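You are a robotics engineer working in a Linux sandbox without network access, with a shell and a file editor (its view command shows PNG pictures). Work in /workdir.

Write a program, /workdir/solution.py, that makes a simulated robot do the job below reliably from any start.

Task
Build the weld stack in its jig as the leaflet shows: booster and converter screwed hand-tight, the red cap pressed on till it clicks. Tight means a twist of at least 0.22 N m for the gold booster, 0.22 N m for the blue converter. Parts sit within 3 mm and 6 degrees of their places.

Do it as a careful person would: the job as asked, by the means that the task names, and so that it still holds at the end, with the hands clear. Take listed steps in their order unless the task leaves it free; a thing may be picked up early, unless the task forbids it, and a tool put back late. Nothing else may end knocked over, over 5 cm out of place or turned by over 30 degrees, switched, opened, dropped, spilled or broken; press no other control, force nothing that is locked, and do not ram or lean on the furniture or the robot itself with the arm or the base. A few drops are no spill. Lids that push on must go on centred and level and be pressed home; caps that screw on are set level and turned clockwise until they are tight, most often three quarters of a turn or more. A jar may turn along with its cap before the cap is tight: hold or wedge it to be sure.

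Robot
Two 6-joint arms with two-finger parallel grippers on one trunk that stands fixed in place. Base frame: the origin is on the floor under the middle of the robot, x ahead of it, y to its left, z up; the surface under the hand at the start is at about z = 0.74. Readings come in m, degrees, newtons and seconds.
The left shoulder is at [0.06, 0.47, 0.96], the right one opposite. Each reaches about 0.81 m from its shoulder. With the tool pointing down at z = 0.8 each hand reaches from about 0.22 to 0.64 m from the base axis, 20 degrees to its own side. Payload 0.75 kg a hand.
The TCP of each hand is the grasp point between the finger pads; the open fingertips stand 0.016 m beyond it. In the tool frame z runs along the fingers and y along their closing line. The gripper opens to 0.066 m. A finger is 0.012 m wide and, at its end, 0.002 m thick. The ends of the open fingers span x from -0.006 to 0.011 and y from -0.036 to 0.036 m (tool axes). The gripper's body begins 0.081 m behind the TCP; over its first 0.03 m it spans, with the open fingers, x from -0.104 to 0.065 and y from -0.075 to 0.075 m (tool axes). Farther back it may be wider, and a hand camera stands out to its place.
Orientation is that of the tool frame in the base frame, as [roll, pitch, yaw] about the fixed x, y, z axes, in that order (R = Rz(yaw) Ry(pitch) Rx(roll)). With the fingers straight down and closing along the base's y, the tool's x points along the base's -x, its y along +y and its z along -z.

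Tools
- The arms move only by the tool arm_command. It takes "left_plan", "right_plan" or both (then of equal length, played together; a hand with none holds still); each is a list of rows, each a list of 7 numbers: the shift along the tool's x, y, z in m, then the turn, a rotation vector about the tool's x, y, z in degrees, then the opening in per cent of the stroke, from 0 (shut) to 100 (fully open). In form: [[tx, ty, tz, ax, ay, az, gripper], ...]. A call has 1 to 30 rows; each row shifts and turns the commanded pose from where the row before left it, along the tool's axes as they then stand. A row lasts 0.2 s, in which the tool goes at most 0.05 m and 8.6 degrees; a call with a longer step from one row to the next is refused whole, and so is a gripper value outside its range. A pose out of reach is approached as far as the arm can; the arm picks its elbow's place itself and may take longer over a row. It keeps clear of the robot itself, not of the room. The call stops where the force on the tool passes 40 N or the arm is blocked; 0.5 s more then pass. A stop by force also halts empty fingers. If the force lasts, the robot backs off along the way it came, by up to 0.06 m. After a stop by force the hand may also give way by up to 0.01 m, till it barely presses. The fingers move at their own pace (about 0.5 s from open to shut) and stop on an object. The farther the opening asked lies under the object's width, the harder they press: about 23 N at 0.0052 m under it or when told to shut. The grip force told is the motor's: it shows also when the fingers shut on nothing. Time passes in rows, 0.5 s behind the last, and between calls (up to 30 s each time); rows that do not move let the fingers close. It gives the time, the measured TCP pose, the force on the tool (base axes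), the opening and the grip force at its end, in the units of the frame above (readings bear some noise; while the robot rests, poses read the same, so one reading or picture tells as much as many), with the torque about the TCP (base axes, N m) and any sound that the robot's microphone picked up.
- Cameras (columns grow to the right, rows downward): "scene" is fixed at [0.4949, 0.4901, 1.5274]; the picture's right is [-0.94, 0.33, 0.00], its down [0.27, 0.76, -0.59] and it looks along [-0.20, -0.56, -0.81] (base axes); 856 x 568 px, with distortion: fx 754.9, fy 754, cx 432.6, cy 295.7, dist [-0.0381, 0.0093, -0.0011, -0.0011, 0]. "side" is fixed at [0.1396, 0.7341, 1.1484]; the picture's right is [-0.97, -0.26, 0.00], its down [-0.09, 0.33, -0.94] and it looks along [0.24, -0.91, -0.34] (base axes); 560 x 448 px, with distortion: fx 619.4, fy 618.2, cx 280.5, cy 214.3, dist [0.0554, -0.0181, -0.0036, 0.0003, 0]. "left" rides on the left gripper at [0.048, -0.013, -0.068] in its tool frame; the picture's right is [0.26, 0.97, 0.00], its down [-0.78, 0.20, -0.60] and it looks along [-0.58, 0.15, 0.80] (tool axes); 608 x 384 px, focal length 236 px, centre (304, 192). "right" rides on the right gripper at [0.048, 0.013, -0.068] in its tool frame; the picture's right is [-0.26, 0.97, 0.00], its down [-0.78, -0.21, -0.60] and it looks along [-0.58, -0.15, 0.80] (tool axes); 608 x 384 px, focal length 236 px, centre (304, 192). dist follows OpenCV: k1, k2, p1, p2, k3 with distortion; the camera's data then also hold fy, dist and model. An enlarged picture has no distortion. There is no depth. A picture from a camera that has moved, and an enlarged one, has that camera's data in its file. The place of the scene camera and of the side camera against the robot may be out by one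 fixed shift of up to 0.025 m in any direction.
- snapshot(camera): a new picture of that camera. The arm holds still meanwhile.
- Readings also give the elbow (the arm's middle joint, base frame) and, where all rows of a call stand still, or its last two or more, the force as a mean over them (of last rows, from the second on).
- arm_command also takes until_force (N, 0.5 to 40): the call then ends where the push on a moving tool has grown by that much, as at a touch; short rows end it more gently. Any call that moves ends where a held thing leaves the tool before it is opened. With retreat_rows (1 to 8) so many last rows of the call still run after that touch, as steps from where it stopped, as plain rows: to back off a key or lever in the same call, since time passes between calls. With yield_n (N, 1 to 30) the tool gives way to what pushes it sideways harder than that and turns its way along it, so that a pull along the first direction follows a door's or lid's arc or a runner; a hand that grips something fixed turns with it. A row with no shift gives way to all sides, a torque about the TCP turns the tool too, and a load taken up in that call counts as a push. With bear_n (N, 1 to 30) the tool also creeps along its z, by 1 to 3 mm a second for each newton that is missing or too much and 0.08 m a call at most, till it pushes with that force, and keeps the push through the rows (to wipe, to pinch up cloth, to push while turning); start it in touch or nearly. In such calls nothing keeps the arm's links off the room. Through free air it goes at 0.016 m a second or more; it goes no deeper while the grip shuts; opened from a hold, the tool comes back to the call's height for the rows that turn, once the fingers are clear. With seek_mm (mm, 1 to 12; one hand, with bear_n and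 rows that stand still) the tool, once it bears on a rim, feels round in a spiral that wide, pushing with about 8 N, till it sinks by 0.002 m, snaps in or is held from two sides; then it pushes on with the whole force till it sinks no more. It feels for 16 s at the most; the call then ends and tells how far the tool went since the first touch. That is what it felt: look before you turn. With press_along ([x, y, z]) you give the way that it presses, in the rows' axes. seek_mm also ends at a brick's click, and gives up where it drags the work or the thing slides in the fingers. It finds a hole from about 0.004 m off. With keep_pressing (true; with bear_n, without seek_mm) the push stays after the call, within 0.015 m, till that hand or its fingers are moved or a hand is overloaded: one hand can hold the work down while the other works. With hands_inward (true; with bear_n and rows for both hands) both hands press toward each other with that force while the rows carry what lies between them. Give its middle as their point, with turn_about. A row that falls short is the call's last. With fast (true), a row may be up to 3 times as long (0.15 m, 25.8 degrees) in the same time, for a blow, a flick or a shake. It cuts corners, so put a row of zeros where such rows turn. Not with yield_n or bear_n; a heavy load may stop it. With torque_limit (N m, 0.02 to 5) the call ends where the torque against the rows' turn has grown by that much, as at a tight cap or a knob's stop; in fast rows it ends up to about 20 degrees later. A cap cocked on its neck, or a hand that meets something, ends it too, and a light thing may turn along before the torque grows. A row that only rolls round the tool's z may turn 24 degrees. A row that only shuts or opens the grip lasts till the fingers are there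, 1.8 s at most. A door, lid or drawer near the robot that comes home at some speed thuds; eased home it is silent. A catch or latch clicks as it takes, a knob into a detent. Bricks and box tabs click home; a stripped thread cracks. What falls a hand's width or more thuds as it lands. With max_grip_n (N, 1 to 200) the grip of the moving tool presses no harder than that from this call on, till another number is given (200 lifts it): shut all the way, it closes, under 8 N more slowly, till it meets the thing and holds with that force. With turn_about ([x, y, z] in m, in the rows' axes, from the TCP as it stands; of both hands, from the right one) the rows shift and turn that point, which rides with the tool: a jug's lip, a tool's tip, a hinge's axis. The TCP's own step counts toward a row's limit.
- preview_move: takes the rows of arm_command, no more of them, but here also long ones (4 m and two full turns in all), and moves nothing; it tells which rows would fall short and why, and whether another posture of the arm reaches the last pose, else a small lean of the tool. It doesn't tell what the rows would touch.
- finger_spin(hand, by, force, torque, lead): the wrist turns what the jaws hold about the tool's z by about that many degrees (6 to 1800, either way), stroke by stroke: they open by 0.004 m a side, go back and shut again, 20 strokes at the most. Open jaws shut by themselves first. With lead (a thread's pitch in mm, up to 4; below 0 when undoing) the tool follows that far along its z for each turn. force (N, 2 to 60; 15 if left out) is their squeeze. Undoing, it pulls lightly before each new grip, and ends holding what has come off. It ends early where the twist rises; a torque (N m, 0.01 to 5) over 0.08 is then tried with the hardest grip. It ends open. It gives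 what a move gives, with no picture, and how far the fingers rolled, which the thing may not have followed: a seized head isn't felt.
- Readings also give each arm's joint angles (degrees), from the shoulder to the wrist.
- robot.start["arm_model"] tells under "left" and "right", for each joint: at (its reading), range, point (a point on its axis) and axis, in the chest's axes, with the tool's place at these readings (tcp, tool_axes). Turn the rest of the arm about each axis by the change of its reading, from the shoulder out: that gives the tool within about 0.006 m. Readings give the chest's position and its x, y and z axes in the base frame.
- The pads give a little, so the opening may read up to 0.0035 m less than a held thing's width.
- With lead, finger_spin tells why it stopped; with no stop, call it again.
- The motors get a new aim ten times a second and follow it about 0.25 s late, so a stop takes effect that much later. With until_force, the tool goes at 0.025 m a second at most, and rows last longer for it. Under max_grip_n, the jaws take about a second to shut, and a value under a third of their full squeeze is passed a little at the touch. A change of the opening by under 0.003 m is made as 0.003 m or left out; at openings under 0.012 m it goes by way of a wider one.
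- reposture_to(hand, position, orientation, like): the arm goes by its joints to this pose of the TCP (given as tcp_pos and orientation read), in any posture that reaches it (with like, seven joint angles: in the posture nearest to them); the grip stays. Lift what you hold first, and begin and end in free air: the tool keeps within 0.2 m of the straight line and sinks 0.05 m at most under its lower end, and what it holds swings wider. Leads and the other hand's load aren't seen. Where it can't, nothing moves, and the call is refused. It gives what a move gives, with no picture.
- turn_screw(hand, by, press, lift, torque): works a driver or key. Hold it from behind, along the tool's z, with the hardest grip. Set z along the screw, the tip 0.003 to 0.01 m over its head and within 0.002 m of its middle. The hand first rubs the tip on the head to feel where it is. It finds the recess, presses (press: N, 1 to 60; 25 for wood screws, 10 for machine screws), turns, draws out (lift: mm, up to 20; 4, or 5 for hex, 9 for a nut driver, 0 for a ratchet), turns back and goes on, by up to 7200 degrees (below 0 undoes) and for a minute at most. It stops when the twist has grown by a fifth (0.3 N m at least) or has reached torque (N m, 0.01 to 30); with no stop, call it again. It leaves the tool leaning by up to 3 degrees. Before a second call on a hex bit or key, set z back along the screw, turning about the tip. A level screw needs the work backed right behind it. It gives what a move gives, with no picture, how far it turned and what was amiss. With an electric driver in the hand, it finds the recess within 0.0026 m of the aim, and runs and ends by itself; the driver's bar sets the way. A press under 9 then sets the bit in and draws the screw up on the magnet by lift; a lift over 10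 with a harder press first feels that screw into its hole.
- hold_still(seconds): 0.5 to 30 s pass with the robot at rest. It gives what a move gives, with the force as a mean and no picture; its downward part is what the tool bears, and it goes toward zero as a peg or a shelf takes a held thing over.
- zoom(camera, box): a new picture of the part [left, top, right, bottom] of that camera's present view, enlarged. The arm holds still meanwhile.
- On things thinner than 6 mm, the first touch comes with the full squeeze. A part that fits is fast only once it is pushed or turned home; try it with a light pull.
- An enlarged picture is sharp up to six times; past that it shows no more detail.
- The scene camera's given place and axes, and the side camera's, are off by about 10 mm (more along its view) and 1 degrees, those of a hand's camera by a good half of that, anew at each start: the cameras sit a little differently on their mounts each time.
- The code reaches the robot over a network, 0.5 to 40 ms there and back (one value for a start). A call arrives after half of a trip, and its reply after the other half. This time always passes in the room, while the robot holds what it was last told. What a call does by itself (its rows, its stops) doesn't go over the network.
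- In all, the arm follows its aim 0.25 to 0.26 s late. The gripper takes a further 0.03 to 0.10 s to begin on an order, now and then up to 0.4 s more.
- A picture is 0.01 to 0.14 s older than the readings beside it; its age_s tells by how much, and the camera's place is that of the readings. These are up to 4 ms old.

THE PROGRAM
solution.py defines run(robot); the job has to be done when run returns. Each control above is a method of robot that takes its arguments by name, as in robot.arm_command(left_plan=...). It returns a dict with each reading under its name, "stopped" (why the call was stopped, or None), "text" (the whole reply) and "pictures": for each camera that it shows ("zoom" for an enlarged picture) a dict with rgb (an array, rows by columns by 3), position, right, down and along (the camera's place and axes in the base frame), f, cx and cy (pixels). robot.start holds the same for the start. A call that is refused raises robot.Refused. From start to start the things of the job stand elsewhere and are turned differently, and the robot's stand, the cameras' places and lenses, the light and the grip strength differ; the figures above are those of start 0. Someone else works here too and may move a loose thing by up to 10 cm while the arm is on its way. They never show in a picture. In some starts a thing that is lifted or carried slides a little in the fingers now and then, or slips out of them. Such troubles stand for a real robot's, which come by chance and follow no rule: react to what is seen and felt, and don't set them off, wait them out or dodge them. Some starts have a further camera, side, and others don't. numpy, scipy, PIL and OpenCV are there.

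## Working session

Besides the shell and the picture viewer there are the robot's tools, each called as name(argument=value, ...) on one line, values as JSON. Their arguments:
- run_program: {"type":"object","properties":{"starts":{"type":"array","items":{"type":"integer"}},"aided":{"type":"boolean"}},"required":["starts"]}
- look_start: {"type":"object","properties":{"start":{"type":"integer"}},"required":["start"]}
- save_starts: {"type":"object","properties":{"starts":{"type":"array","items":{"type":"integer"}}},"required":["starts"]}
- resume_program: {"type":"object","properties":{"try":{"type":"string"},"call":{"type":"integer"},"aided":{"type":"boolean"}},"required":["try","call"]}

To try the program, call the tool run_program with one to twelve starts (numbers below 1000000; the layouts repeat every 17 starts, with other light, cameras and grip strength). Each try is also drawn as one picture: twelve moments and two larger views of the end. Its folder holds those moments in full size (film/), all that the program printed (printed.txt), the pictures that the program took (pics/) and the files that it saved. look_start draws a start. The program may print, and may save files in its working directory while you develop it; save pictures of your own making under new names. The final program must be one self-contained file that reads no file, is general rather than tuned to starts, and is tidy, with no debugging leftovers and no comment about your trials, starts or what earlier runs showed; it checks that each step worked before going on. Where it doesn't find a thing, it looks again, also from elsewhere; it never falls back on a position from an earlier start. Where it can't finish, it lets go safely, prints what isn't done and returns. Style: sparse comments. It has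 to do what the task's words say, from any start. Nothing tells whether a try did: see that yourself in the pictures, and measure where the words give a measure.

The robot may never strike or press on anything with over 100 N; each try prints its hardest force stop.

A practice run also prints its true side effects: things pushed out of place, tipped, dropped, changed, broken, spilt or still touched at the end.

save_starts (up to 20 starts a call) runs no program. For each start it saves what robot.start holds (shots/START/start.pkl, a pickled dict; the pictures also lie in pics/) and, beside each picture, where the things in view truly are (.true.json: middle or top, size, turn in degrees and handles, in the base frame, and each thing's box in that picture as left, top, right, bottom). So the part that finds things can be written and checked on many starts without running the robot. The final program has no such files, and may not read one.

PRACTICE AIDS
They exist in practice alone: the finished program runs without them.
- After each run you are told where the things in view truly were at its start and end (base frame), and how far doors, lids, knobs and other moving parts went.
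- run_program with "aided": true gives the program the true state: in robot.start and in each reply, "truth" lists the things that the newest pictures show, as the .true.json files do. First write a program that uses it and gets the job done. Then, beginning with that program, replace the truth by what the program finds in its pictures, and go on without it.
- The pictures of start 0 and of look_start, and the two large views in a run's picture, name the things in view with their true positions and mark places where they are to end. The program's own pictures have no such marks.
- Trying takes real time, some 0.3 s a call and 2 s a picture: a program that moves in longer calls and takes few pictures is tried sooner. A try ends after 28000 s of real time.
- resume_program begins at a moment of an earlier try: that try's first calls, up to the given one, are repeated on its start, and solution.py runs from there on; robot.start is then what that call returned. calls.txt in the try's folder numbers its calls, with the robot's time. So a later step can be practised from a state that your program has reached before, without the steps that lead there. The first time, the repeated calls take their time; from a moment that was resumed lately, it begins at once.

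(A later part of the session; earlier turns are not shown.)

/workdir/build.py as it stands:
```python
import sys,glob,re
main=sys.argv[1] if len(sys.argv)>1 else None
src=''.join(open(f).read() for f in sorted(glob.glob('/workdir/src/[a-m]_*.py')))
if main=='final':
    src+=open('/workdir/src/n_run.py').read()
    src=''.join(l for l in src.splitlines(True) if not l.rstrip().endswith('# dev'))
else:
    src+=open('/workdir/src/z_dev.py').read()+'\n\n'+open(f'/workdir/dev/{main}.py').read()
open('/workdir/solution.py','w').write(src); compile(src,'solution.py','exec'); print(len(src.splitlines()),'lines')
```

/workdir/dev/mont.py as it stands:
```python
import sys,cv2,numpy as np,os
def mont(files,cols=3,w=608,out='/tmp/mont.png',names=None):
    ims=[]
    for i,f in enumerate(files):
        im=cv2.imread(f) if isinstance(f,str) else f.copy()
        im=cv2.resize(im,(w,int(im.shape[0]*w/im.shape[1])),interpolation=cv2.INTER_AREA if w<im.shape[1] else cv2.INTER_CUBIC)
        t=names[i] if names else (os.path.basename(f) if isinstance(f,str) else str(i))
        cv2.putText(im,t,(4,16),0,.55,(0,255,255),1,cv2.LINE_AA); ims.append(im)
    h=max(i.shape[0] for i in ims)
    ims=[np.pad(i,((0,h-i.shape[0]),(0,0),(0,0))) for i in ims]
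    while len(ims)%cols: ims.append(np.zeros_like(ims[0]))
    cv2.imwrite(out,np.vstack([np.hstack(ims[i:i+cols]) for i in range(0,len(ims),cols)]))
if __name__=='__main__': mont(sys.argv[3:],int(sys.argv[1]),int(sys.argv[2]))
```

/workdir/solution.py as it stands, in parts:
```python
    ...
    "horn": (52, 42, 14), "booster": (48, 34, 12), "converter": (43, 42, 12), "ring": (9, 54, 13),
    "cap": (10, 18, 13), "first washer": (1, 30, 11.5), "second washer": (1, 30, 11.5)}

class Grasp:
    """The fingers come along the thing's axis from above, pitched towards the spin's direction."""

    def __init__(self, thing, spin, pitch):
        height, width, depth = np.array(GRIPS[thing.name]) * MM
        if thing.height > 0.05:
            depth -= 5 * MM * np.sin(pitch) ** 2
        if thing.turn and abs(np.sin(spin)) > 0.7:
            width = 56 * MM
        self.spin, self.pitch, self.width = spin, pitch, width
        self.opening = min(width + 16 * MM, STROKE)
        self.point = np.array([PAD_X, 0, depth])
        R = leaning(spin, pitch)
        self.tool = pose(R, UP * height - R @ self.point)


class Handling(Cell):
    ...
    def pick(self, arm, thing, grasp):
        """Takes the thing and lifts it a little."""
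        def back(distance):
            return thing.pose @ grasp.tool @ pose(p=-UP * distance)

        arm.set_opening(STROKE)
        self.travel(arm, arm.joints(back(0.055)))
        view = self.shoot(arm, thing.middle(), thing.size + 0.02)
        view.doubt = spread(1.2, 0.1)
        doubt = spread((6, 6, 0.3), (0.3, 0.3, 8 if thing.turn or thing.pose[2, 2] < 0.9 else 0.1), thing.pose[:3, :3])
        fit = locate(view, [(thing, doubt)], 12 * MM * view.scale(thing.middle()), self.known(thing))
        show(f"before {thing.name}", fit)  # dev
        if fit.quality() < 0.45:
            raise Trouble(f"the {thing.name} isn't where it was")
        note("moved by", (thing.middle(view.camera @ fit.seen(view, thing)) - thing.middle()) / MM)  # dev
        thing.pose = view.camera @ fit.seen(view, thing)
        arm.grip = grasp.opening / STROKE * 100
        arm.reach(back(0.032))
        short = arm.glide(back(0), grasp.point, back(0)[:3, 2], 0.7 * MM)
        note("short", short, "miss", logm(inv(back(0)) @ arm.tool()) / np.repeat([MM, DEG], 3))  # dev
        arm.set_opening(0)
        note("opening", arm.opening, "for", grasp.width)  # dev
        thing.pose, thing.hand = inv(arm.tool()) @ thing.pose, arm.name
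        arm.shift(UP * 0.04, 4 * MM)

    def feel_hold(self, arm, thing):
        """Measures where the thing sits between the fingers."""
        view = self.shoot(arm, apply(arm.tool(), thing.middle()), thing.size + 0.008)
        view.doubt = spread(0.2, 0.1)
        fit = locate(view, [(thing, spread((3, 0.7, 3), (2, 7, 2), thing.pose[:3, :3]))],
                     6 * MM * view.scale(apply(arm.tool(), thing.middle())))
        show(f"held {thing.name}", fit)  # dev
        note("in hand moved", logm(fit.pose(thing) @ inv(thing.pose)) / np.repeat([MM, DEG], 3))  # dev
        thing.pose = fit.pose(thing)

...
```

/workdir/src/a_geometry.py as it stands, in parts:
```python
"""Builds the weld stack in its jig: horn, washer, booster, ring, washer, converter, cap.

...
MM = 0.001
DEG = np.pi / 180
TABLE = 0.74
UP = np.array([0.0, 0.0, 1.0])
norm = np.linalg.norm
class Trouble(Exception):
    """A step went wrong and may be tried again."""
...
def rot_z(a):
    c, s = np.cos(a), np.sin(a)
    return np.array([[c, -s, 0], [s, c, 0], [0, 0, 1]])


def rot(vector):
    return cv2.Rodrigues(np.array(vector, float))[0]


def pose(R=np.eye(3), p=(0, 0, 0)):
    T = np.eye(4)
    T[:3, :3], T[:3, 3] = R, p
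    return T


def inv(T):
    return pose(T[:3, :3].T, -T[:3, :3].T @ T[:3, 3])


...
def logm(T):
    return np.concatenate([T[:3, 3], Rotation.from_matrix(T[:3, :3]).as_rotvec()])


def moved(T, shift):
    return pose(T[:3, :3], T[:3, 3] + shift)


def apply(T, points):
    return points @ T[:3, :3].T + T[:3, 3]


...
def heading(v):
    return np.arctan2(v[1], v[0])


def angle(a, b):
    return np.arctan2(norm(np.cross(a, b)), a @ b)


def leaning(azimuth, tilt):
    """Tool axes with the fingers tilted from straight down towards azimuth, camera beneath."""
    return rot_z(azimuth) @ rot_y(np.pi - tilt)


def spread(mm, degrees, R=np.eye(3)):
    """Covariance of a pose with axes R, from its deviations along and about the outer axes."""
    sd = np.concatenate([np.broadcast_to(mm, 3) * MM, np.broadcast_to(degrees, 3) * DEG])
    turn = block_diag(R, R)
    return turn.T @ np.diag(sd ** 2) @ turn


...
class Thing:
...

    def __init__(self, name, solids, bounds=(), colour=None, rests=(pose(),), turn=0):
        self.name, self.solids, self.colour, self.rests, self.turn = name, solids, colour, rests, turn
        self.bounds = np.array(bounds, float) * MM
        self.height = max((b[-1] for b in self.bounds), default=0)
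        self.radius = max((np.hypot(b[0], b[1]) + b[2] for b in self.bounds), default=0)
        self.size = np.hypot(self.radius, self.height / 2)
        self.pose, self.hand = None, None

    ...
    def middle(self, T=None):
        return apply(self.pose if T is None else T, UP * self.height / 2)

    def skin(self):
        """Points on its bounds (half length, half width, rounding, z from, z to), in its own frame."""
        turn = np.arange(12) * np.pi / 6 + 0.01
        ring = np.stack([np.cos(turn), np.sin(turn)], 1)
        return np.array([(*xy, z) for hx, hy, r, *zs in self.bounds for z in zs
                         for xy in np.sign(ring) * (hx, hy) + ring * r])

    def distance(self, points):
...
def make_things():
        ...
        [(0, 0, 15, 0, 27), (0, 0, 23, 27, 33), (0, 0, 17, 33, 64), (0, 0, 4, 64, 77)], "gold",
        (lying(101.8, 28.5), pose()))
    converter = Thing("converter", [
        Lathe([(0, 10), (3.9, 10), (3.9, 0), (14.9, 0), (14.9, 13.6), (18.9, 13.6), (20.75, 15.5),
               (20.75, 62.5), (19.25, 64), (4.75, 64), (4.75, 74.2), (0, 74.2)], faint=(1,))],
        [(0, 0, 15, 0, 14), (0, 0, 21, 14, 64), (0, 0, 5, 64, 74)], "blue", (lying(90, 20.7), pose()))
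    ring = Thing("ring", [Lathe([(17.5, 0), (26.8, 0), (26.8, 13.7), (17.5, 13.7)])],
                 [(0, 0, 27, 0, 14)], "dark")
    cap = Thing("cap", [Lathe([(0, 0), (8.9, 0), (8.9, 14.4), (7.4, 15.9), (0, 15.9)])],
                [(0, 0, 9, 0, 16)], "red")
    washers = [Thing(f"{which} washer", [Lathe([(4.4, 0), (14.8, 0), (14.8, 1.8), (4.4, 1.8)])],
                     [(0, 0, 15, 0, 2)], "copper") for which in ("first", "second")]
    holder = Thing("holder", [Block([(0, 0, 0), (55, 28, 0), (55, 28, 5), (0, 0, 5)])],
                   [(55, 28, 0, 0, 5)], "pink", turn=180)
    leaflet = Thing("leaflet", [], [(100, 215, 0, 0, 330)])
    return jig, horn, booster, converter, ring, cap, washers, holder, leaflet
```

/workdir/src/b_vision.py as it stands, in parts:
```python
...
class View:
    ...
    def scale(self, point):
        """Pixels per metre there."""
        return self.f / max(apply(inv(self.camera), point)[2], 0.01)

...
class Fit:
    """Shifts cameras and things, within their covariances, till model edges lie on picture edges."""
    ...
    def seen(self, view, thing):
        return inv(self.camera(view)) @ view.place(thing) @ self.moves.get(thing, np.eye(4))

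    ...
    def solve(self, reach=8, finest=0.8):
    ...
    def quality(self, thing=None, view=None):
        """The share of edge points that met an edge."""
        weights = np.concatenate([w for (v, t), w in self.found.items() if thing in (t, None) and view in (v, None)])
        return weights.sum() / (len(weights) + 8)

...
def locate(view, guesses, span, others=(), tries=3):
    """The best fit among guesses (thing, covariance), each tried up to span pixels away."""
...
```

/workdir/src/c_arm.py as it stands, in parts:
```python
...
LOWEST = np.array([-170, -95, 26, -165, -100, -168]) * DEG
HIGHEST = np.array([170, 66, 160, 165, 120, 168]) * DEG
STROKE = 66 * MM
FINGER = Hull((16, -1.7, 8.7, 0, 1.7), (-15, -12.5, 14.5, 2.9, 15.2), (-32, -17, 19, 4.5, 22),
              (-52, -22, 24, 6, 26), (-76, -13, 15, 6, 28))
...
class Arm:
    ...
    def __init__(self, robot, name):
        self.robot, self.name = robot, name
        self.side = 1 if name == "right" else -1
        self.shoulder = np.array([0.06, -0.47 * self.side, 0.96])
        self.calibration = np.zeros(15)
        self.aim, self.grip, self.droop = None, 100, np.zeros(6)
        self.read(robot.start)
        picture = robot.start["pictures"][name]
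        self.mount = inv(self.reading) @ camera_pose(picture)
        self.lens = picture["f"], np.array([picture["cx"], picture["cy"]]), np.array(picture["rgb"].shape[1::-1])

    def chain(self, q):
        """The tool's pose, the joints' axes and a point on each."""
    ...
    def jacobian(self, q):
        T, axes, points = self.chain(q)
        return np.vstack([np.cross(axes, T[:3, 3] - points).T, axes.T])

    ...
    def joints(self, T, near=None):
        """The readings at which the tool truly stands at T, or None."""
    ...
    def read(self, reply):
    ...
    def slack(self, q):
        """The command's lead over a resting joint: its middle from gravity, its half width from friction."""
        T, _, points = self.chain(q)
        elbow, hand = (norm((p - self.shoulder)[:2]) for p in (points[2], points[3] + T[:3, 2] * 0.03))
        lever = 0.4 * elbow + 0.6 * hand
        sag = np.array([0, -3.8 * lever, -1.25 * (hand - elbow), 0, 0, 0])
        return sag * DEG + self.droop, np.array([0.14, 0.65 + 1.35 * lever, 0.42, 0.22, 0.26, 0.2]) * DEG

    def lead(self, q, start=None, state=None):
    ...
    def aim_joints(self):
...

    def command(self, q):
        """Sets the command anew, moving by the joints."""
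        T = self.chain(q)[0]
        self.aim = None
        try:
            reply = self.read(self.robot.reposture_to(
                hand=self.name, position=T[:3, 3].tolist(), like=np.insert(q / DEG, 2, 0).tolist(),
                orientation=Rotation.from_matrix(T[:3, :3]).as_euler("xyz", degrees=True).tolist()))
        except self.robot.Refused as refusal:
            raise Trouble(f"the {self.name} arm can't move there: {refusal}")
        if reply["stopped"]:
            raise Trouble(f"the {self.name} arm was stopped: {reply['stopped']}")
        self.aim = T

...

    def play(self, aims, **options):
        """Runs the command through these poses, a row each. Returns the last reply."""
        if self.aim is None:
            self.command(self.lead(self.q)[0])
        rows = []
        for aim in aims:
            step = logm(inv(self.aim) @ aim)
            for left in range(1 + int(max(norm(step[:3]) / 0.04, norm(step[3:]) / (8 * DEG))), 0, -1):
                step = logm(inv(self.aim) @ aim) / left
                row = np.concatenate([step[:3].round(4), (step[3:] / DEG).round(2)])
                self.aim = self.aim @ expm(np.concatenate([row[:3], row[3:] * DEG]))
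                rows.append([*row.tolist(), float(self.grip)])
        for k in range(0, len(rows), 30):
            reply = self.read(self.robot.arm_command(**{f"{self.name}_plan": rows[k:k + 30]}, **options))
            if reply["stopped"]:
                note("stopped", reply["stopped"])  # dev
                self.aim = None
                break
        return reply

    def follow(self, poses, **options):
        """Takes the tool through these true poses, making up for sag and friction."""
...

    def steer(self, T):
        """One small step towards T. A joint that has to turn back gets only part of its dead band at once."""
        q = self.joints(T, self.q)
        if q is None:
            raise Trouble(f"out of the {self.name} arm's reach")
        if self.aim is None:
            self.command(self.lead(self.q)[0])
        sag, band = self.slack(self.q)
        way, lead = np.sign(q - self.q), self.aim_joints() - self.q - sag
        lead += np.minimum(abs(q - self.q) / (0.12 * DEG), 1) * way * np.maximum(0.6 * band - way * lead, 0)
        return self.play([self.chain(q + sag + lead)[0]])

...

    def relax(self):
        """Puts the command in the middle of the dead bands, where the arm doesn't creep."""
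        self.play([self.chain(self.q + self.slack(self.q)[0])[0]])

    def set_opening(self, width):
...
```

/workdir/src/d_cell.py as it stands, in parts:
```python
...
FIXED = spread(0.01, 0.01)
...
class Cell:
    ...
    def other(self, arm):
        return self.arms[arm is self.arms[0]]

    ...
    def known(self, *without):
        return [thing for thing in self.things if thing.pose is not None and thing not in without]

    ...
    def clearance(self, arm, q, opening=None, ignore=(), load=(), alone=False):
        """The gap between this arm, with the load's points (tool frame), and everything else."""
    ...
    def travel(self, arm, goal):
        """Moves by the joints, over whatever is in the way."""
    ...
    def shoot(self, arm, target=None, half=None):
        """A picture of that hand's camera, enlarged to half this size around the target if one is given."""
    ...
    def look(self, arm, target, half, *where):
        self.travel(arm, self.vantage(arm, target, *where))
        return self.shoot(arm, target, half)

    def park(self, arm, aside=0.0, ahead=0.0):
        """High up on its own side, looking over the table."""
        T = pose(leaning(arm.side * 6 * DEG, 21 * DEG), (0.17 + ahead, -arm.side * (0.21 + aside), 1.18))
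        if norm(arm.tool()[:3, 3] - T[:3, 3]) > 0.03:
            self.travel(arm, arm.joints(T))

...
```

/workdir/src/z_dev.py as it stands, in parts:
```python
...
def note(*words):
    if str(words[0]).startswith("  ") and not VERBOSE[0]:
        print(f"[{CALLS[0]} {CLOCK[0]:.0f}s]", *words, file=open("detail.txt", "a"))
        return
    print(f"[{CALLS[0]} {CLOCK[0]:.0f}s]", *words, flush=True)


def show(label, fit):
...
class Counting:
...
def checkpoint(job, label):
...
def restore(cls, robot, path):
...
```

```bash
cd /workdir
python3 - <<'E'
s=open('src/c_arm.py').read()
s=s.replace('''STROKE = 66 * MM
''','''STIFFNESS = np.array([43, 265, 227, 10, 37, 10])
STROKE = 66 * MM
''')
s=s.replace("self.aim, self.grip, self.droop = None, 100, np.zeros(6)","self.aim, self.grip, self.weight, self.droop = None, 100, 0, np.zeros(6)")
s=s.replace('''        T, _, points = self.chain(q)
        elbow, hand''','''        T, axes, points = self.chain(q)
        elbow, hand''')
s=s.replace('''        return sag * DEG + self.droop, np.array([0.14, 0.65 + 1.35 * lever, 0.42, 0.22, 0.26, 0.2]) * DEG
''','''        band = np.array([0.14, 0.65 + 1.35 * lever, 0.42, 0.22, 0.26, 0.2])
        arms = T[:3, 3] - points
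        load = self.weight * (axes[:, 0] * arms[:, 1] - axes[:, 1] * arms[:, 0]) / STIFFNESS
        return sag * DEG + load + self.droop, band * DEG + 0.35 * abs(load)
''')
a=s.index('    def command(self, q):'); b=s.index('    def play(self')
s=s[:a]+'''    def command(self, q, halvings=3):
        """Sets the command anew, moving by the joints; a way that is refused is taken in halves."""
        T = self.chain(q)[0]
        try:
            reply = self.robot.reposture_to(
                hand=self.name, position=T[:3, 3].tolist(), like=np.insert(q / DEG, 2, 0).tolist(),
                orientation=Rotation.from_matrix(T[:3, :3]).as_euler("xyz", degrees=True).tolist())
        except self.robot.Refused as refusal:
            if not halvings:
                raise Trouble(f"the {self.name} arm can't move there: {refusal}")
            self.command((self.q + q) / 2, halvings - 1)
            return self.command(q, halvings - 1)
        self.aim = None
        if self.read(reply)["stopped"]:
            raise Trouble(f"the {self.name} arm was stopped: {reply['stopped']}")
        self.aim = T

    def jump(self, q):
        far = abs(q - self.q) > 3 * DEG
        self.command(self.lead(q)[0])
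        self.droop -= np.clip(np.where(far, self.q - q, 0), -DEG, DEG) * (0, 0.5, 0.2, 0, 0.1, 0)

'''+s[b:]
a=s.index('    def steer(self, T):'); b=s.index('    def relax(self):')
s=s[:a]+'''    def steer(self, T, rows=1):
        """One small step towards T. A joint that has to turn back gets only part of its dead band at once."""
        q = self.joints(T, self.q)
        if q is None:
            raise Trouble(f"out of the {self.name} arm's reach")
        if self.aim is None:
            self.command(self.lead(self.q)[0])
        sag, band = self.slack(self.q)
        way, lead = np.sign(q - self.q), self.aim_joints() - self.q - sag
        lead += np.minimum(abs(q - self.q) / (0.12 * DEG), 1) * way * np.maximum(0.6 * band - way * lead, 0)
        return self.play([self.chain(q + sag + lead)[0]] * rows)

    def reach(self, T):
        for _ in range(3):
            self.follow([T])
            miss = logm(inv(T) @ self.tool())
            if norm(miss[:3]) < 2 * MM and norm(miss[3:]) < 0.5 * DEG:
                break

    def glide(self, goal, point, way, tolerance=0.5 * MM, limit=5, guided=False):
        """Takes the tool along way to the goal, keeping this point of it on the line.

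        The last millimetres are taken slowly, so that the joints creep and don't jerk. A guided
        thing is left to find its own line. Returns how far short a force above limit stopped it.
        """
        def left():
            off = apply(goal, point) - apply(self.tool(), point)
            aside = off - way * (off @ way)
            return off @ way, aside * max(1 - guided * tolerance / (norm(aside) + 1e-9), 0)

        along, aside = left()
        if along > 5 * MM and not guided:
            self.follow([moved(goal, -way * (along - min(along / 4, 6 * MM)))])
        for count in range(45):
            along, aside = left()
            note("  glide %.1f" % (along / MM), (aside / MM).round(1), self.force)  # dev
            excess = norm(aside) - tolerance * (1 + count / 15)
            if (along < 0.5 * MM and (excess < 0 or guided)) or -self.force @ way - self.weight * way[2] > limit + 2:
                break
            step = min(along, np.clip(along / 3, (1 + guided) * MM, 8 * MM))
            if excess > 0.2 * max(along - 2 * MM, 0) and not guided:
                step = min(step, 0.3 * MM)
            R = self.tool()[:3, :3] @ rot(0.3 * logm(inv(self.tool()) @ goal)[3:])
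            self.steer(pose(R, apply(self.tool(), point) + way * step + 0.7 * aside - R @ point),
                       6 if along < 6 * MM and not guided else 1)
        return max(along, 0)

'''+s[b:]
open('src/c_arm.py','w').write(s)

s=open('src/a_geometry.py').read()
s=s.replace("def __init__(self, name, solids, bounds=(), colour=None, rests=(pose(),), turn=0):\n        self.name, self.solids, self.colour, self.rests, self.turn = name, solids, colour, rests, turn\n",
"def __init__(self, name, solids, bounds=(), colour=None, rests=(pose(),), turn=0):\n        self.name, self.solids, self.colour, self.rests, self.turn = name, solids, colour, rests, turn\n")
s=s.replace('''    def skin(self):''','''    def upright(self):
        return self.pose[2, 2] > 0.99

    def alike(self, T):
        """The poses in which it looks as it does at T."""
        return [T @ pose(rot_z(turn * DEG)) for turn in range(0, 360, self.turn or 15)]

    def skin(self):''')
s=s.replace("(8.9, 14.4), (7.4, 15.9)","(8.9, 15), (8, 15.9)")
open('src/a_geometry.py','w').write(s)
E
cat > src/e_handling.py <<'E'


# ---------------------------------------------------------------- picking up and setting down

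PAD_X = 3.5 * MM
GRIPS = {  # height of the grip on the thing, its width there, the pad's point that meets it (mm), weight (N)
    "horn": (52, 42, 13, 3.6), "booster": (48, 34, 11, 2.5), "converter": (45, 42, 11, 3.2), "ring": (9, 54, 13, 0.6),
    "cap": (10, 18, 13, 0), "first washer": (1, 30, 12, 0), "second washer": (1, 30, 12, 0)}
WORKING_PITCHES = (18, 25, 32, 39)
TURNING_PITCHES = (0, 20, 48, 58, 68, 80, 92, 104, 116, 130, -50, -65, -80, -92, -104, -116)


class Grasp:
    """The fingers come along the thing's axis from above, pitched towards the spin's direction."""

    def __init__(self, thing, pitch, spin=0):
        height, width, depth = np.array(GRIPS[thing.name][:3]) * MM
        if thing.height > 0.05:
            depth -= 4 * MM * np.sin(pitch * DEG) ** 2
        self.pitch, self.spin = pitch, spin
        self.width = 56 * MM if spin else width
        self.opening = min(self.width + 18 * MM, STROKE)
        self.point = np.array([PAD_X, 0, depth])
        R = leaning(spin * DEG, pitch * DEG)
        self.tool = pose(R, UP * height - R @ self.point)


def grasps(thing, pitches):
    return [Grasp(thing, pitch, spin) for pitch in pitches for spin in ((0, 90) if thing.turn else (0,))]


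def cheapest(options):
    return min(options, key=lambda option: option[0], default=(np.inf,))


class Handling(Cell):

    def effort(self, arm, T, opening, ignore):
        """A cost for working with the tool at T; infinite where it can't be done."""
        q = arm.joints(T)
        if q is None or abs(q[4]) < 14 * DEG:
            return np.inf
        gap = self.clearance(arm, q, opening, ignore, alone=True)
        if gap < 0:
            return np.inf
        limits = np.minimum(q - LOWEST, HIGHEST - q) / DEG
        return (3 * max(1 - gap / (12 * MM), 0) ** 2 + 3 * (np.maximum(1 - limits / 28, 0) ** 2).sum()
                + 3 * max(1 - abs(q[4]) / (38 * DEG), 0) ** 2 + 0.3 * q[3] ** 2 + 0.05 * q[5] ** 2)

    def access(self, arm, thing, T, grasp, lift=0.04):
        """The cost of having the thing in this grasp at T, and the best of the poses alike to T."""
        ignore = [thing] + [self.holder, *self.built] * (thing in self.washers) + self.built[-1:] * (lift > 0.04)
        tools = [(S @ grasp.tool, S) for S in thing.alike(T)]
        costs = [(self.effort(arm, tool, grasp.opening, ignore) + 6 * tool[2, 1] ** 2, tool, S)
                 for tool, S in tools if tool[2, 2] < -0.3 and abs(tool[2, 1]) < 0.55]
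        for cost, tool, S in sorted(costs, key=lambda option: option[0]):
            for shift in (-tool[:3, 2] * 0.025, -tool[:3, 2] * 0.055, UP * lift):
                if cost < np.inf:
                    cost += 0.2 * self.effort(arm, moved(tool, shift), grasp.opening, ignore)
            if cost < np.inf:
                return cost, S
        return np.inf, None

    def plan(self, thing, pitches, goals, lift=0.04):
        """The cheapest way to take the thing to one of the arm's goals (cost, pose)."""
        options = []
        for arm, grasp in itertools.product(self.arms, grasps(thing, pitches)):
            taking, start = self.access(arm, thing, thing.pose, grasp)
            for cost, goal in goals(arm) if taking < np.inf else ():
                setting, goal = self.access(arm, thing, goal, grasp, lift)
                options.append((taking + setting + cost + 0.3 * bool(grasp.spin), arm, grasp, start, goal))
        return cheapest(options)

    def free_spots(self, arm, thing):
        """Two places on the mat with much room round them, well within that arm's reach."""
        points = np.array([(x, y, TABLE + 0.01) for x in np.arange(0.28, 0.57, 0.02) for y in np.arange(-0.36, 0.37, 0.02)])
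        room = np.min([other.distance(points) for other in [*self.known(thing), self.leaflet]], 0)
        score = (np.minimum(room, 0.13) - 0.5 * abs(norm((points - arm.shoulder)[:, :2], axis=1) - 0.46)
                 - 0.1 * norm(points - thing.middle(), axis=1) - (room < thing.size + 0.02))
        first = points[score.argmax()]
        second = points[(score - 2 * (norm(points - first, axis=1) < 0.09)).argmax()]
        return [(0, first), (0.3, second)]

    def restage(self, thing):
        """Stands the thing up at a free spot or, where that can't be done at once, lays it down ready for that."""
        def goals(arm):
            for cost, spot in self.free_spots(arm, thing):
                outwards = heading(spot - arm.shoulder)
                for rest in thing.rests:
                    standing = rest[2, 2] > 0.99
                    yaws = (0, 45, -45, 90) if thing.turn and standing else (0,) if standing else (145, -145)
                    for yaw in yaws if rest[2, 2] > -0.5 else ():
                        T = pose(rot_z(outwards + yaw * DEG)) @ rest
                        yield cost + 3.5 * (not standing), moved(T, (*(spot - thing.middle(T))[:2], TABLE))

        cost, *move = self.plan(thing, TURNING_PITCHES, goals)
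        if cost == np.inf:
            raise Trouble(f"the {thing.name} lies where no hand can take it")
        arm, grasp, start, goal = move
        note("restage", thing.name, round(cost, 2), arm.name, grasp.pitch, grasp.spin, goal[:3, 3], goal[:3, 2])  # dev
        self.pick(arm, thing, grasp, start)
        self.hover(arm, thing, goal, 0.02)
        self.lower(arm, thing, goal)
        self.release(arm, thing, grasp)

    def approach(self, arm, thing, grasp):
        """Puts the open fingers round the thing, after a last look at it."""
        def back(distance):
            return thing.pose @ grasp.tool @ pose(p=-UP * distance)

        self.park(self.other(arm))
        arm.set_opening(STROKE)
        self.travel(arm, arm.joints(back(0.055)))
        view = self.shoot(arm, thing.middle(), thing.size + 0.02)
        view.doubt = spread(1.2, 0.1)
        yaw = 0.1 if thing.upright() and not thing.turn else 8
        doubt = spread((6, 6, 0.3), (0.3, 0.3, yaw), thing.pose[:3, :3])
        fit = locate(view, [(thing, doubt)], 12 * MM * view.scale(thing.middle()), self.known(thing))
        show(f"before {thing.name}", fit)  # dev
        if fit.quality() < 0.45:
            raise Trouble(f"the {thing.name} isn't where it was")
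        note("  moved by", (thing.middle(view.camera @ fit.seen(view, thing)) - thing.middle()) / MM)  # dev
        thing.pose = view.camera @ fit.seen(view, thing)
        arm.grip = grasp.opening / STROKE * 100
        arm.reach(back(0.035))
        short = arm.glide(back(0), grasp.point, back(0)[:3, 2], 0.6 * MM, 9)
        note("short %.1f" % (short / MM), "miss", (logm(inv(back(0)) @ arm.tool()) / np.repeat([MM, DEG], 3)).round(1))  # dev
        if short > 3 * MM:
            raise Trouble(f"the fingers met something on their way to the {thing.name}")

    def pick(self, arm, thing, grasp, start):
        thing.pose = start
        self.approach(arm, thing, grasp)
        arm.relax()
        arm.set_opening(0)
        thing.pose, thing.hand = inv(arm.tool()) @ thing.pose, arm.name
        self.check_hold(arm, thing, grasp.width)
        arm.weight = GRIPS[thing.name][3]
        arm.shift(UP * 0.04, 4 * MM)
        self.check_hold(arm, thing, grasp.width)

    def check_hold(self, arm, thing, width):
        if not -4.5 * MM < arm.opening - width < 2 * MM:
            raise Trouble(f"the {thing.name} isn't between the fingers")

    def hover(self, arm, thing, goal, height, base=None):
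        """Carries the thing to this height over the goal and measures it there, with what it is to go on."""
        width = arm.opening
        q = arm.joints(moved(goal, UP * (height + 0.02)) @ inv(thing.pose))
        if q is None:
            raise Trouble(f"the {thing.name}'s place is out of reach")
        self.travel(arm, q)
        arm.reach(moved(goal, UP * height) @ inv(thing.pose))
        arm.relax()
        self.check_hold(arm, thing, width)
        self.sight_hold(arm, thing, base)

    def sight_hold(self, arm, thing, base=None):
        view = self.shoot(arm, apply(arm.tool() @ thing.pose, UP * (thing.height / 2 - 12 * MM)), thing.size + 0.022)
        view.doubt = spread(0.2, 0.1)
        doubt = spread((4, 1, 4), (2, 8, 2), thing.pose[:3, :3])
        fit = locate(view, [(thing, doubt)], 6 * MM * view.scale(apply(arm.tool(), thing.middle())))
        before = thing.pose  # dev
        if fit.quality() < 0.4:
            show(f"held {thing.name}", fit)  # dev
            raise Trouble(f"the {thing.name} has shifted in the fingers")
        thing.pose = fit.pose(thing)
        if base:
            view.doubt = spread(0.8, 0.15)
            doubts = {self.jig: FIXED, thing: spread((1.5, 1, 1.5), (1, 2, 1), thing.pose[:3, :3])}
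            doubts.setdefault(base, spread((0.4, 0.4, 0.2), 0.2))
            fit = Fit([view], doubts, self.known(*doubts)).solve(10)
            note("  cam", (logm(fit.moves[view]) / np.repeat([MM, DEG], 3)).round(2), "base", (logm(fit.moves[base]) / np.repeat([MM, DEG], 3)).round(2))  # dev
            thing.pose, base.pose = fit.pose(thing), fit.pose(base)
        show(f"held {thing.name}", fit)  # dev
        note("in hand moved", (logm(thing.pose @ inv(before)) / np.repeat([MM, DEG], 3)).round(1))  # dev

    def lower(self, arm, thing, goal, limit=3):
        """Goes down till the thing bears. Returns its height over the goal."""
        arm.glide(moved(goal, -UP * 6 * MM) @ inv(thing.pose), thing.pose[:3, 3], -UP, 1 * MM, limit + arm.weight, True)
        note("lowered", (((arm.tool() @ thing.pose) - goal)[:3, 3] / MM).round(1), arm.force)  # dev
        return (arm.tool() @ thing.pose - goal)[2, 3]

    def insert(self, arm, thing, goal, gate):
        """Feels for the way in round the place where it is seen, gate being the height of its mouth."""
        tries = [(0, 0)] * 2 + [(r, a + r * 30) for r in (1, 2) for a in range(0, 360, 90 // r)]
        for radius, bearing in tries:
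            over = moved(goal, UP * (gate + 1.5 * MM) + rot_z(bearing * DEG)[:, 0] * radius * MM)
            arm.glide(over @ inv(thing.pose), thing.pose[:3, 3], -UP, 0.3 * MM, 3)
            note("over", (((arm.tool() @ thing.pose) - goal)[:3, 3] / MM).round(1))  # dev
            if self.lower(arm, thing, moved(over, -UP * (gate + 1.5 * MM))) < gate - 3 * MM:
                return
            arm.reach(moved(over, UP * 6 * MM) @ inv(thing.pose))
        raise Trouble(f"the {thing.name} doesn't go in")

    def release(self, arm, thing, grasp):
        arm.weight = 0
        arm.relax()
        thing.pose, thing.hand = arm.tool() @ thing.pose, None
        arm.set_opening(grasp.opening)
        arm.shift(-arm.tool()[:3, 2] * 0.055, 5 * MM)
E
cat > src/f_stack.py <<'E'


# ---------------------------------------------------------------- the stack

class Stack(Handling):

    def bring(self, thing, base, height, gate):
        """Takes the thing, standing it up first if need be, and sets it on the base. Returns arm and grasp."""
        def seat():
            return pose(base.pose[:3, :3] if thing.turn else np.eye(3), apply(base.pose, UP * height))

        for _ in range(4):
            cost, *move = self.plan(thing, WORKING_PITCHES, lambda arm: [(0, seat())], gate + 0.041)
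            if cost < np.inf:
                break
            self.restage(thing)
        else:
            raise Trouble(f"the {thing.name} can't be got into a grasp that reaches the stack")
        arm, grasp, start, goal = move
        note("bring", thing.name, round(cost, 2), arm.name, grasp.pitch, grasp.spin)  # dev
        self.pick(arm, thing, grasp, start)
        self.hover(arm, thing, goal, gate + (0.02 if thing is self.ring else 0.008), base)
        self.insert(arm, thing, pose(goal[:3, :3], seat()[:3, 3]), gate)
        return arm, grasp

    def measure(self, arm, thing, base, height):
        """Looks at the thing on its base. Returns how high over its seat it is and how far it leans."""
        seat = apply(base.pose, UP * height)
        thing.pose = pose(rot_z(heading(thing.pose[:3, 0])), seat)
        views = [self.look(arm, seat + UP * thing.height / 2, thing.size + 0.03, 0.17, swing, 42) for swing in (-35, 35)]
        doubts = {self.jig: FIXED, thing: spread((1, 1, 3), (1.5, 1.5, 1.5 if thing.turn else 0.1))}
        doubts.setdefault(base, spread((0.4, 0.4, 0.2), 0.2))
        fit = Fit(views, doubts, self.known(*doubts)).solve(14)
        show(f"measure {thing.name}", fit)  # dev
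        thing.pose, base.pose = fit.pose(thing), fit.pose(base)
        off = (inv(base.pose) @ thing.pose)[:3, 3] - UP * height
        note("measured", (off / MM).round(2), "lean %.1f" % (angle(UP, thing.pose[:3, 2]) / DEG), thing.middle())  # dev
        return off[2], angle(UP, thing.pose[:3, 2])
E
cat > dev/t4.py <<'E'
def run(robot):
    job=restore(Stack,Counting(robot),'/workdir/runs/015_start0/ck_109.pkl')
    for arm in job.arms: arm.weight=0
    for arm in job.arms: job.park(arm)
    for thing,base,h,gate in((job.horn,job.jig,9.7,20),(job.washers[0],job.horn,64,12.8)):
        arm,g=job.bring(thing,base,h*MM,gate*MM); job.release(arm,thing,g); job.measure(arm,thing,base,h*MM); job.built.append(thing)
    checkpoint(job,'washer')
    arm,g=job.bring(job.booster,job.horn,65.8*MM,11*MM)
    job.grasp=(g.pitch,g.spin)
    checkpoint(job,'booster on')
E
python3 build.py t4
```

```text
1475 lines
```

resume_program(try="015_start0", call=109)

```text
start 0: the program crashed; ended at 517 s after 299 calls; force stops 0; side effects: stack horn is still touched; stack washer is still touched; picture: runs/024_start0/film.png
truly, at the start (base frame, m): silver horn middle [0.361, 0.04, 0.778], turned 89.0 degrees; copper washer middle [0.545, 0.14, 0.756], turned -84.0 degrees; black mounting ring middle [0.323, 0.185, 0.747], turned 24.0 degrees; copper washer middle [0.551, 0.082, 0.756], turned -84.0 degrees; gold booster middle [0.548, -0.131, 0.761], turned -93.0 degrees; blue converter middle [0.45, -0.147, 0.761], turned 111.0 degrees; red dust cap middle [0.361, -0.085, 0.748], turned 89.0 degrees; washer holder middle [0.548, 0.111, 0.749], turned -84.0 degrees; leaflet middle [0.71, -0.041, 0.873], turned -87.0 degrees
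truly, at the end (base frame, m): silver horn middle [0.465, -0.014, 0.797], turned 90.0 degrees; copper washer middle [0.47, -0.011, 0.835], turned -76.0 degrees; black mounting ring middle [0.323, 0.185, 0.747], turned 24.0 degrees; copper washer middle [0.551, 0.082, 0.756], turned -84.0 degrees; gold booster middle [0.548, -0.131, 0.761], turned -93.0 degrees; blue converter middle [0.45, -0.147, 0.761], turned 111.0 degrees; red dust cap middle [0.361, -0.085, 0.748], turned 89.0 degrees; washer holder middle [0.548, 0.111, 0.749], turned -84.0 degrees; leaflet middle [0.71, -0.041, 0.873], turned -87.0 degrees
]
[270 360s] over [ 1.1  1.3 24.1]
[273 362s] lowered [-0.9  4.9 16.1] [-3.8 -3.6 10.9]
[282 376s] measure horn | jig 0.76 horn 0.22 ; jig 0.74 horn 0.35
[282 376s] measured [ 0.59 -0.54 -0.99] lean 2.7 [ 0.4689 -0.0096  0.7872]
[282 376s] bring first washer 1.11 left 25 0
[287 383s] before first washer | first washer 0.69
[321 436s] short 0.4 miss [ 0.8 -0.4 -0.4  0.1 -0.   0.1]
[333 448s] held first washer | jig 0.31 first washer 0.77 horn 0.21
[333 448s] in hand moved [ 0.1 -0.7  0.6  0.1 -0.2 -0. ]
[335 449s] over [ 0.5 -0.5 22.9]
[335 449s] lowered [ 0.5 -0.5 22.9] [-1.8  1.3  5.8]
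[339 452s] over [ 1.3 -0.6 22.4]
[339 452s] lowered [ 1.3 -0.6 22.4] [ 1.4 -1.3 11.8]
[343 456s] over [ 1.7  0.  22.6]
[343 456s] lowered [ 0.9 -0.5 22.6] [-0.4 -0.8  5.9]
[348 459s] over [ 1.1 -0.2 21.2]
[348 459s] lowered [ 1.6 -1.1 21.2] [1.3 0.2 5.7]
[351 462s] over [-0.5 -2.1 19.2]
[351 462s] lowered [ 0.4 -1.6 19.2] [ 0.5 -0.3  6.3]
[355 464s] over [ 0.5 -2.3 23.1]
[355 464s] lowered [ 0.  -1.5 23.1] [ 2.5 -5.4  8.9]
[361 469s] over [ 2.6  3.3 20.2]
[361 469s] lowered [ 1.6  1.5 20.2] [ 1.5 -1.4  5.1]
[363 471s] over [ 1.6  2.7 20.4]
[363 471s] lowered [ 2.1  0.8 20.4] [ 3.4 -3.4  5.3]
[366 473s] over [-0.   1.2 20.3]
[366 473s] lowered [ 1.7  0.2 20.3] [0.6 0.1 5.4]
[373 478s] over [-0.3 -0.2 21.8]
[373 478s] lowered [ 1.6  0.3 21.8] [ 1.1 -0.9  8.7]
[380 487s] over [-0.4 -3.7 19.3]
[380 487s] lowered [ 0.6 -2.  19.3] [ 1.2 -2.3  5.4]
[383 490s] over [ 3.2 -4.2 19.1]
[383 490s] lowered [ 2.6 -2.3 19.1] [ 0.2 -1.3  5.9]
[403 510s] over [ 2.2 -2.4 19.2]
[403 510s] lowered [ 0.5 -1.4 19.2] [-0.3 -0.6  6.9]
[407 516s] over [ 2.2 -0.2 18.9]
[407 516s] lowered [ 0.2 -0.7 18.9] [ 2.3 -1.9  5.6]
Traceback (most recent call last):
  File "solution.py", line 1471, in run
    arm,g=job.bring(thing,base,h*MM,gate*MM); job.release(arm,thing,g); job.measure(arm,thing,base,h*MM); job.built.append(thing)
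          ~~~~~~~~~^^^^^^^^^^^^^^^^^^^^^^^^^
  File "solution.py", line 1374, in bring
    self.insert(arm, thing, pose(goal[:3, :3], seat()[:3, 3]), gate)
    ~~~~~~~~~~~^^^^^^^^^^^^^^^^^^^^^^^^^^^^^^^^^^^^^^^^^^^^^^^^^^^^^
  File "solution.py", line 1344, in insert
    raise Trouble(f"the {thing.name} doesn't go in")
<run_path>.Trouble: the first washer doesn't go in
```

```bash
cd /workdir && head -24 runs/024_start0/printed.txt | cut -c1-200; awk -F'[[ ]' '$2>=129 && $2<=172' runs/024_start0/detail.txt; python3 dev/mont.py 2 640 runs/024_start0/dbg/*measure*.png
```

```text
[110 122s] bring horn 1.31 right 32 0
[114 126s] before horn | horn 0.69
[128 144s] short 0.5 miss [ 0.2 -0.7 -0.4  0.   0.2  0.1]
[140 156s] held horn | jig 0.71 horn 0.64
[140 156s] in hand moved [ 0.1 -0.8 -0.2 -1.  -0.   0. ]
[168 196s] over [ 0.5 -0.2 21.4]
[171 199s] lowered [ 0.7  8.1 19.1] [-0.2 -1.5  9.8]
[220 280s] over [-1.1  0.6 23. ]
[223 283s] lowered [-0.1  6.2 17.1] [-1.8 -1.6  9.2]
[270 360s] over [ 1.1  1.3 24.1]
[273 362s] lowered [-0.9  4.9 16.1] [-3.8 -3.6 10.9]
[282 376s] measure horn | jig 0.76 horn 0.22 ; jig 0.74 horn 0.35
[282 376s] measured [ 0.59 -0.54 -0.99] lean 2.7 [ 0.4689 -0.0096  0.7872]
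[282 376s] bring first washer 1.11 left 25 0
[287 383s] before first washer | first washer 0.69
[321 436s] short 0.4 miss [ 0.8 -0.4 -0.4  0.1 -0.   0.1]
[333 448s] held first washer | jig 0.31 first washer 0.77 horn 0.21
[333 448s] in hand moved [ 0.1 -0.7  0.6  0.1 -0.2 -0. ]
[335 449s] over [ 0.5 -0.5 22.9]
[335 449s] lowered [ 0.5 -0.5 22.9] [-1.8  1.3  5.8]
[339 452s] over [ 1.3 -0.6 22.4]
[339 452s] lowered [ 1.3 -0.6 22.4] [ 1.4 -1.3 11.8]
[343 456s] over [ 1.7  0.  22.6]
[343 456s] lowered [ 0.9 -0.5 22.6] [-0.4 -0.8  5.9]
[140 156s]   cam [ 0.08 -0.14 -0.15  0.03  0.03  0.  ] base [ 0. -0.  0. -0.  0. -0.]
[141 157s]   glide 10.3 [ 1.3 -1.5  0. ] [ 5.4  5.4 -3.8]
[142 158s]   glide 9.9 [-0.5  0.4  0. ] [ 0.  -0.9 -3.3]
[143 159s]   glide 10.5 [ 1.6 -4.3  0. ] [-1.4 -1.  -2.8]
[144 160s]   glide 9.2 [ 1.6 -2.9  0. ] [ 2.2  1.6 -5. ]
[145 160s]   glide 8.9 [ 0.8 -1.   0. ] [-0.8 -0.8 -4. ]
[146 161s]   glide 8.7 [-0.3 -0.1  0. ] [-2.2 -2.5 -3.1]
[147 162s]   glide 7.4 [-2.4 -0.5  0. ] [-0.5  0.3 -2. ]
[148 163s]   glide 3.1 [0.5 1.6 0. ] [ 5.6  4.5 -5.1]
[149 164s]   glide 3.1 [1.6 0.9 0. ] [-2.  -1.7 -2.9]
[150 166s]   glide 6.9 [-1.2 -1.7  0. ] [-4.3 -3.  -3.2]
[151 167s]   glide 4.9 [0.9 0.7 0. ] [ 4.4  4.1 -4.2]
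[152 169s]   glide 4.9 [1.  0.5 0. ] [-0.9 -1.3 -3. ]
[153 170s]   glide 5.2 [0.7 0.2 0. ] [-4.2 -1.7 -2.4]
[154 172s]   glide 5.3 [-1.5 -2.   0. ] [-5.  -4.1 -3.5]
[155 174s]   glide 1.4 [ 0.3 -0.2  0. ] [ 4.5  3.1 -4.3]
[156 176s]   glide 2.0 [-0.4 -0.2  0. ] [-4.4 -3.5 -2.7]
[157 177s]   glide 1.3 [-1.3  1.4  0. ] [-2.2 -2.2 -3.9]
[158 179s]   glide 1.6 [-0.9  0.6  0. ] [-1.1 -1.3 -2.9]
[159 181s]   glide 1.8 [-0.3 -0.3  0. ] [-2.4 -2.4 -2.5]
[160 182s]   glide 1.1 [-0.6 -0.8  0. ] [-3.3 -2.3 -2.9]
[161 184s]   glide 1.9 [-0.  -2.3  0. ] [-0.2  0.3 -3.6]
[162 186s]   glide 0.7 [ 2.  -1.5  0. ] [ 4.6  4.4 -4. ]
[163 188s]   glide 1.3 [-0.3 -0.6  0. ] [-2.4 -1.7 -2.6]
[164 190s]   glide 1.3 [-0.6 -0.6  0. ] [-0.9 -1.  -2.2]
[165 191s]   glide 1.0 [-0.8  0.2  0. ] [ 0.   0.4 -3.4]
[166 193s]   glide 1.0 [-0.8  0.1  0. ] [ 0.5  0.5 -2.9]
[167 195s]   glide 0.9 [-0.7 -0.2  0. ] [ 1.8  1.3 -3.1]
[168 196s]   glide -0.1 [-0.5  0.2  0. ] [-0.8 -0.9 -2.8]
[168 196s]   glide 27.4 [-0.  0.  0.] [-0.8 -0.9 -2.8]
[169 197s]   glide 25.5 [ 0.4 -3.8  0. ] [ 0.4  0.5 -1.8]
[170 198s]   glide 25.5 [-0.1 -6.9  0. ] [ 0.1 -0.6  3.4]
[171 199s]   glide 25.1 [-0.6 -7.1  0. ] [-0.2 -1.5  9.8]
```

View /tmp/mont.png

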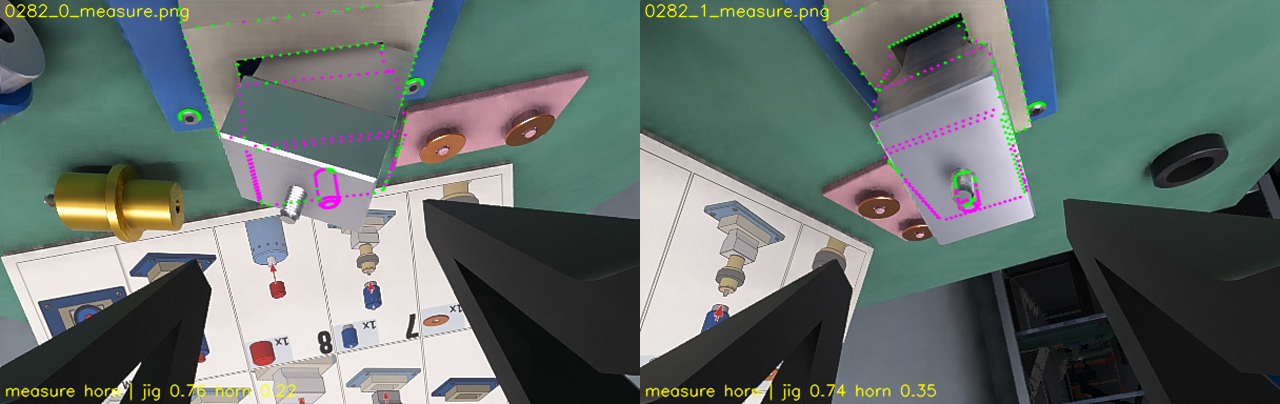

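```bash
cd /workdir && cat > dev/t3.py <<'E'
def run(robot):
    job=restore(Handling,Counting(robot),'/workdir/runs/021_start0/ck_132.pkl')
    for arm in job.arms: arm.weight=0
    arm=job.arms[0]; arm.weight=3.6; arm.droop[:]=0; thing=job.horn
    goal=moved(arm.tool(),UP*.01); arm.reach(moved(goal,UP*.01)); arm.relax()
    inner=arm.steer
    def steer(T,rows=1):
        q0,c0=arm.q,arm.aim_joints(); want=arm.joints(T,arm.q)-q0; inner(T,rows); sag,band=arm.slack(arm.q)
        print(rows,'want',(want/DEG).round(2),'dc',((arm.aim_joints()-c0)/DEG).round(2),'dq',((arm.q-q0)/DEG).round(2),'lead',((arm.aim_joints()-arm.q-sag)/DEG).round(2))
    arm.steer=steer
    arm.glide(goal,thing.pose[:3,3],-UP,.2*MM); print(arm.q/DEG)
E
python3 build.py t3
```

```text
1476 lines
```

resume_program(try="021_start0", call=132)

```text
start 0: the program ran to its end; ended at 178 s after 24 calls; force stops 0; side effects: stack horn is still touched; picture: runs/025_start0/film.png
truly, at the start (base frame, m): silver horn middle [0.361, 0.04, 0.778], turned 89.0 degrees; copper washer middle [0.545, 0.14, 0.756], turned -84.0 degrees; black mounting ring middle [0.323, 0.185, 0.747], turned 24.0 degrees; copper washer middle [0.551, 0.082, 0.756], turned -84.0 degrees; gold booster middle [0.548, -0.131, 0.761], turned -93.0 degrees; blue converter middle [0.45, -0.147, 0.761], turned 111.0 degrees; red dust cap middle [0.361, -0.085, 0.748], turned 89.0 degrees; washer holder middle [0.548, 0.111, 0.749], turned -84.0 degrees; leaflet middle [0.71, -0.041, 0.873], turned -87.0 degrees
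truly, at the end (base frame, m): silver horn middle [0.465, -0.01, 0.827], turned 90.0 degrees; copper washer middle [0.545, 0.14, 0.756], turned -84.0 degrees; black mounting ring middle [0.323, 0.185, 0.747], turned 24.0 degrees; copper washer middle [0.551, 0.082, 0.756], turned -84.0 degrees; gold booster middle [0.548, -0.131, 0.761], turned -93.0 degrees; blue converter middle [0.45, -0.147, 0.761], turned 111.0 degrees; red dust cap middle [0.361, -0.085, 0.748], turned 89.0 degrees; washer holder middle [0.548, 0.111, 0.749], turned -84.0 degrees; leaflet middle [0.71, -0.041, 0.873], turned -87.0 degrees
5  0.17 -0.74 -0.61] lead [-0.13  1.49 -0.01 -1.27  0.5   0.11]
6 want [-0.   -0.04  0.09 -0.07  0.1  -0.04] dc [ 0.   -0.85  0.35 -0.08  0.1  -0.11] dq [-0.03  0.05  0.02  0.04  0.08 -0.05] lead [-0.1   0.59  0.31 -1.39  0.51  0.05]
6 want [ 0.01  0.01 -0.   -0.09  0.1  -0.01] dc [ 0.02  0.03 -0.01 -0.08  0.09 -0.04] dq [-0.01  0.03 -0.02 -0.02  0.09 -0.  ] lead [-0.07  0.59  0.32 -1.46  0.51  0.01]
6 want [ 0.01  0.04 -0.06 -0.09  0.08  0.  ] dc [ 0.03  0.14 -0.37 -0.09  0.09  0.  ] dq [ 0.01 -0.02  0.01 -0.49  0.11  0.11] lead [-0.05  0.75 -0.07 -1.03  0.49 -0.1 ]
6 want [ 0.07  0.12 -0.2   0.02  0.09  0.07] dc [ 0.15  0.21 -0.46  0.23  0.1   0.19] dq [ 0.05  0.   -0.02  0.08 -0.01 -0.04] lead [ 0.05  0.96 -0.5  -0.89  0.6   0.14]
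6 want [ 0.02  0.11 -0.16  0.01  0.08  0.03] dc [ 0.03  0.12 -0.18  0.16  0.09  0.04] dq [ 0.14  0.03 -0.24 -0.01  0.17  0.2 ] lead [-0.06  1.05 -0.44 -0.72  0.52 -0.03]
6 want [-0.09  0.05 -0.05  0.03  0.07 -0.1 ] dc [-0.11  0.05 -0.04  0.37  0.06 -0.17] dq [-0.    0.07 -0.52  0.41  0.66  0.11] lead [-0.16  1.03  0.04 -0.8  -0.08 -0.3 ]
6 want [-0.18 -0.03  0.08 -0.09 -0.01 -0.18] dc [-0.18 -0.44  0.27 -0.09 -0.03 -0.17] dq [-0.21 -0.02  0.55  0.29 -0.7  -0.53] lead [-0.13  0.6  -0.24 -1.18  0.59  0.05]
6 want [-0.03 -0.02  0.05 -0.16  0.04  0.  ] dc [-0.02 -0.29  0.27 -0.17  0.04  0.01] dq [-0.    0.01 -0.   -0.09  0.07  0.02] lead [-0.15  0.29  0.03 -1.26  0.57  0.04]
6 want [-0.02  0.01 -0.01 -0.14  0.03  0.02] dc [-0.02  0.09 -0.05 -0.15  0.04  0.03] dq [-0.07 -0.02  0.03  0.02  0.03 -0.09] lead [-0.1   0.4  -0.06 -1.42  0.57  0.16]
6 want [ 0.03  0.09 -0.01 -0.13 -0.06  0.03] dc [ 0.08  0.4  -0.02 -0.13 -0.45  0.03] dq [-0.01 -0.01  0.06  0.   -0.03 -0.2 ] lead [-0.01  0.81 -0.14 -1.56  0.16  0.4 ]
6 want [ 0.04  0.09 -0.05 -0.14 -0.04  0.11] dc [ 0.08  0.12 -0.12 -0.14 -0.16  0.1 ] dq [ 0.02  0.01  0.02 -0.1  -0.17  0.18] lead [ 0.05  0.93 -0.28 -1.59  0.18  0.32]
6 want [ 0.05  0.01  0.   -0.12  0.03  0.08] dc [ 0.07  0.01  0.01 -0.12  0.03  0.08] dq [ 0.   -0.    0.   -0.02 -0.03  0.01] lead [ 0.11  0.94 -0.27 -1.68  0.24  0.4 ]
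6 want [ 0.05 -0.    0.02 -0.11  0.03  0.08] dc [ 0.06 -0.    0.13 -0.11  0.03  0.08] dq [-0.    0.05 -0.11 -0.5   0.12  0.07] lead [ 0.17  0.89 -0.03 -1.27  0.15  0.41]
6 want [ 0.12  0.01  0.01  0.01 -0.01  0.14] dc [ 0.12  0.01  0.02  0.14 -0.04  0.15] dq [ 0.16 -0.    0.07  0.   -0.08  0.24] lead [ 0.13  0.9  -0.08 -1.14  0.19  0.31]
[ 40.9723  47.4278  60.5381  27.4252  56.993  -61.6699]
```

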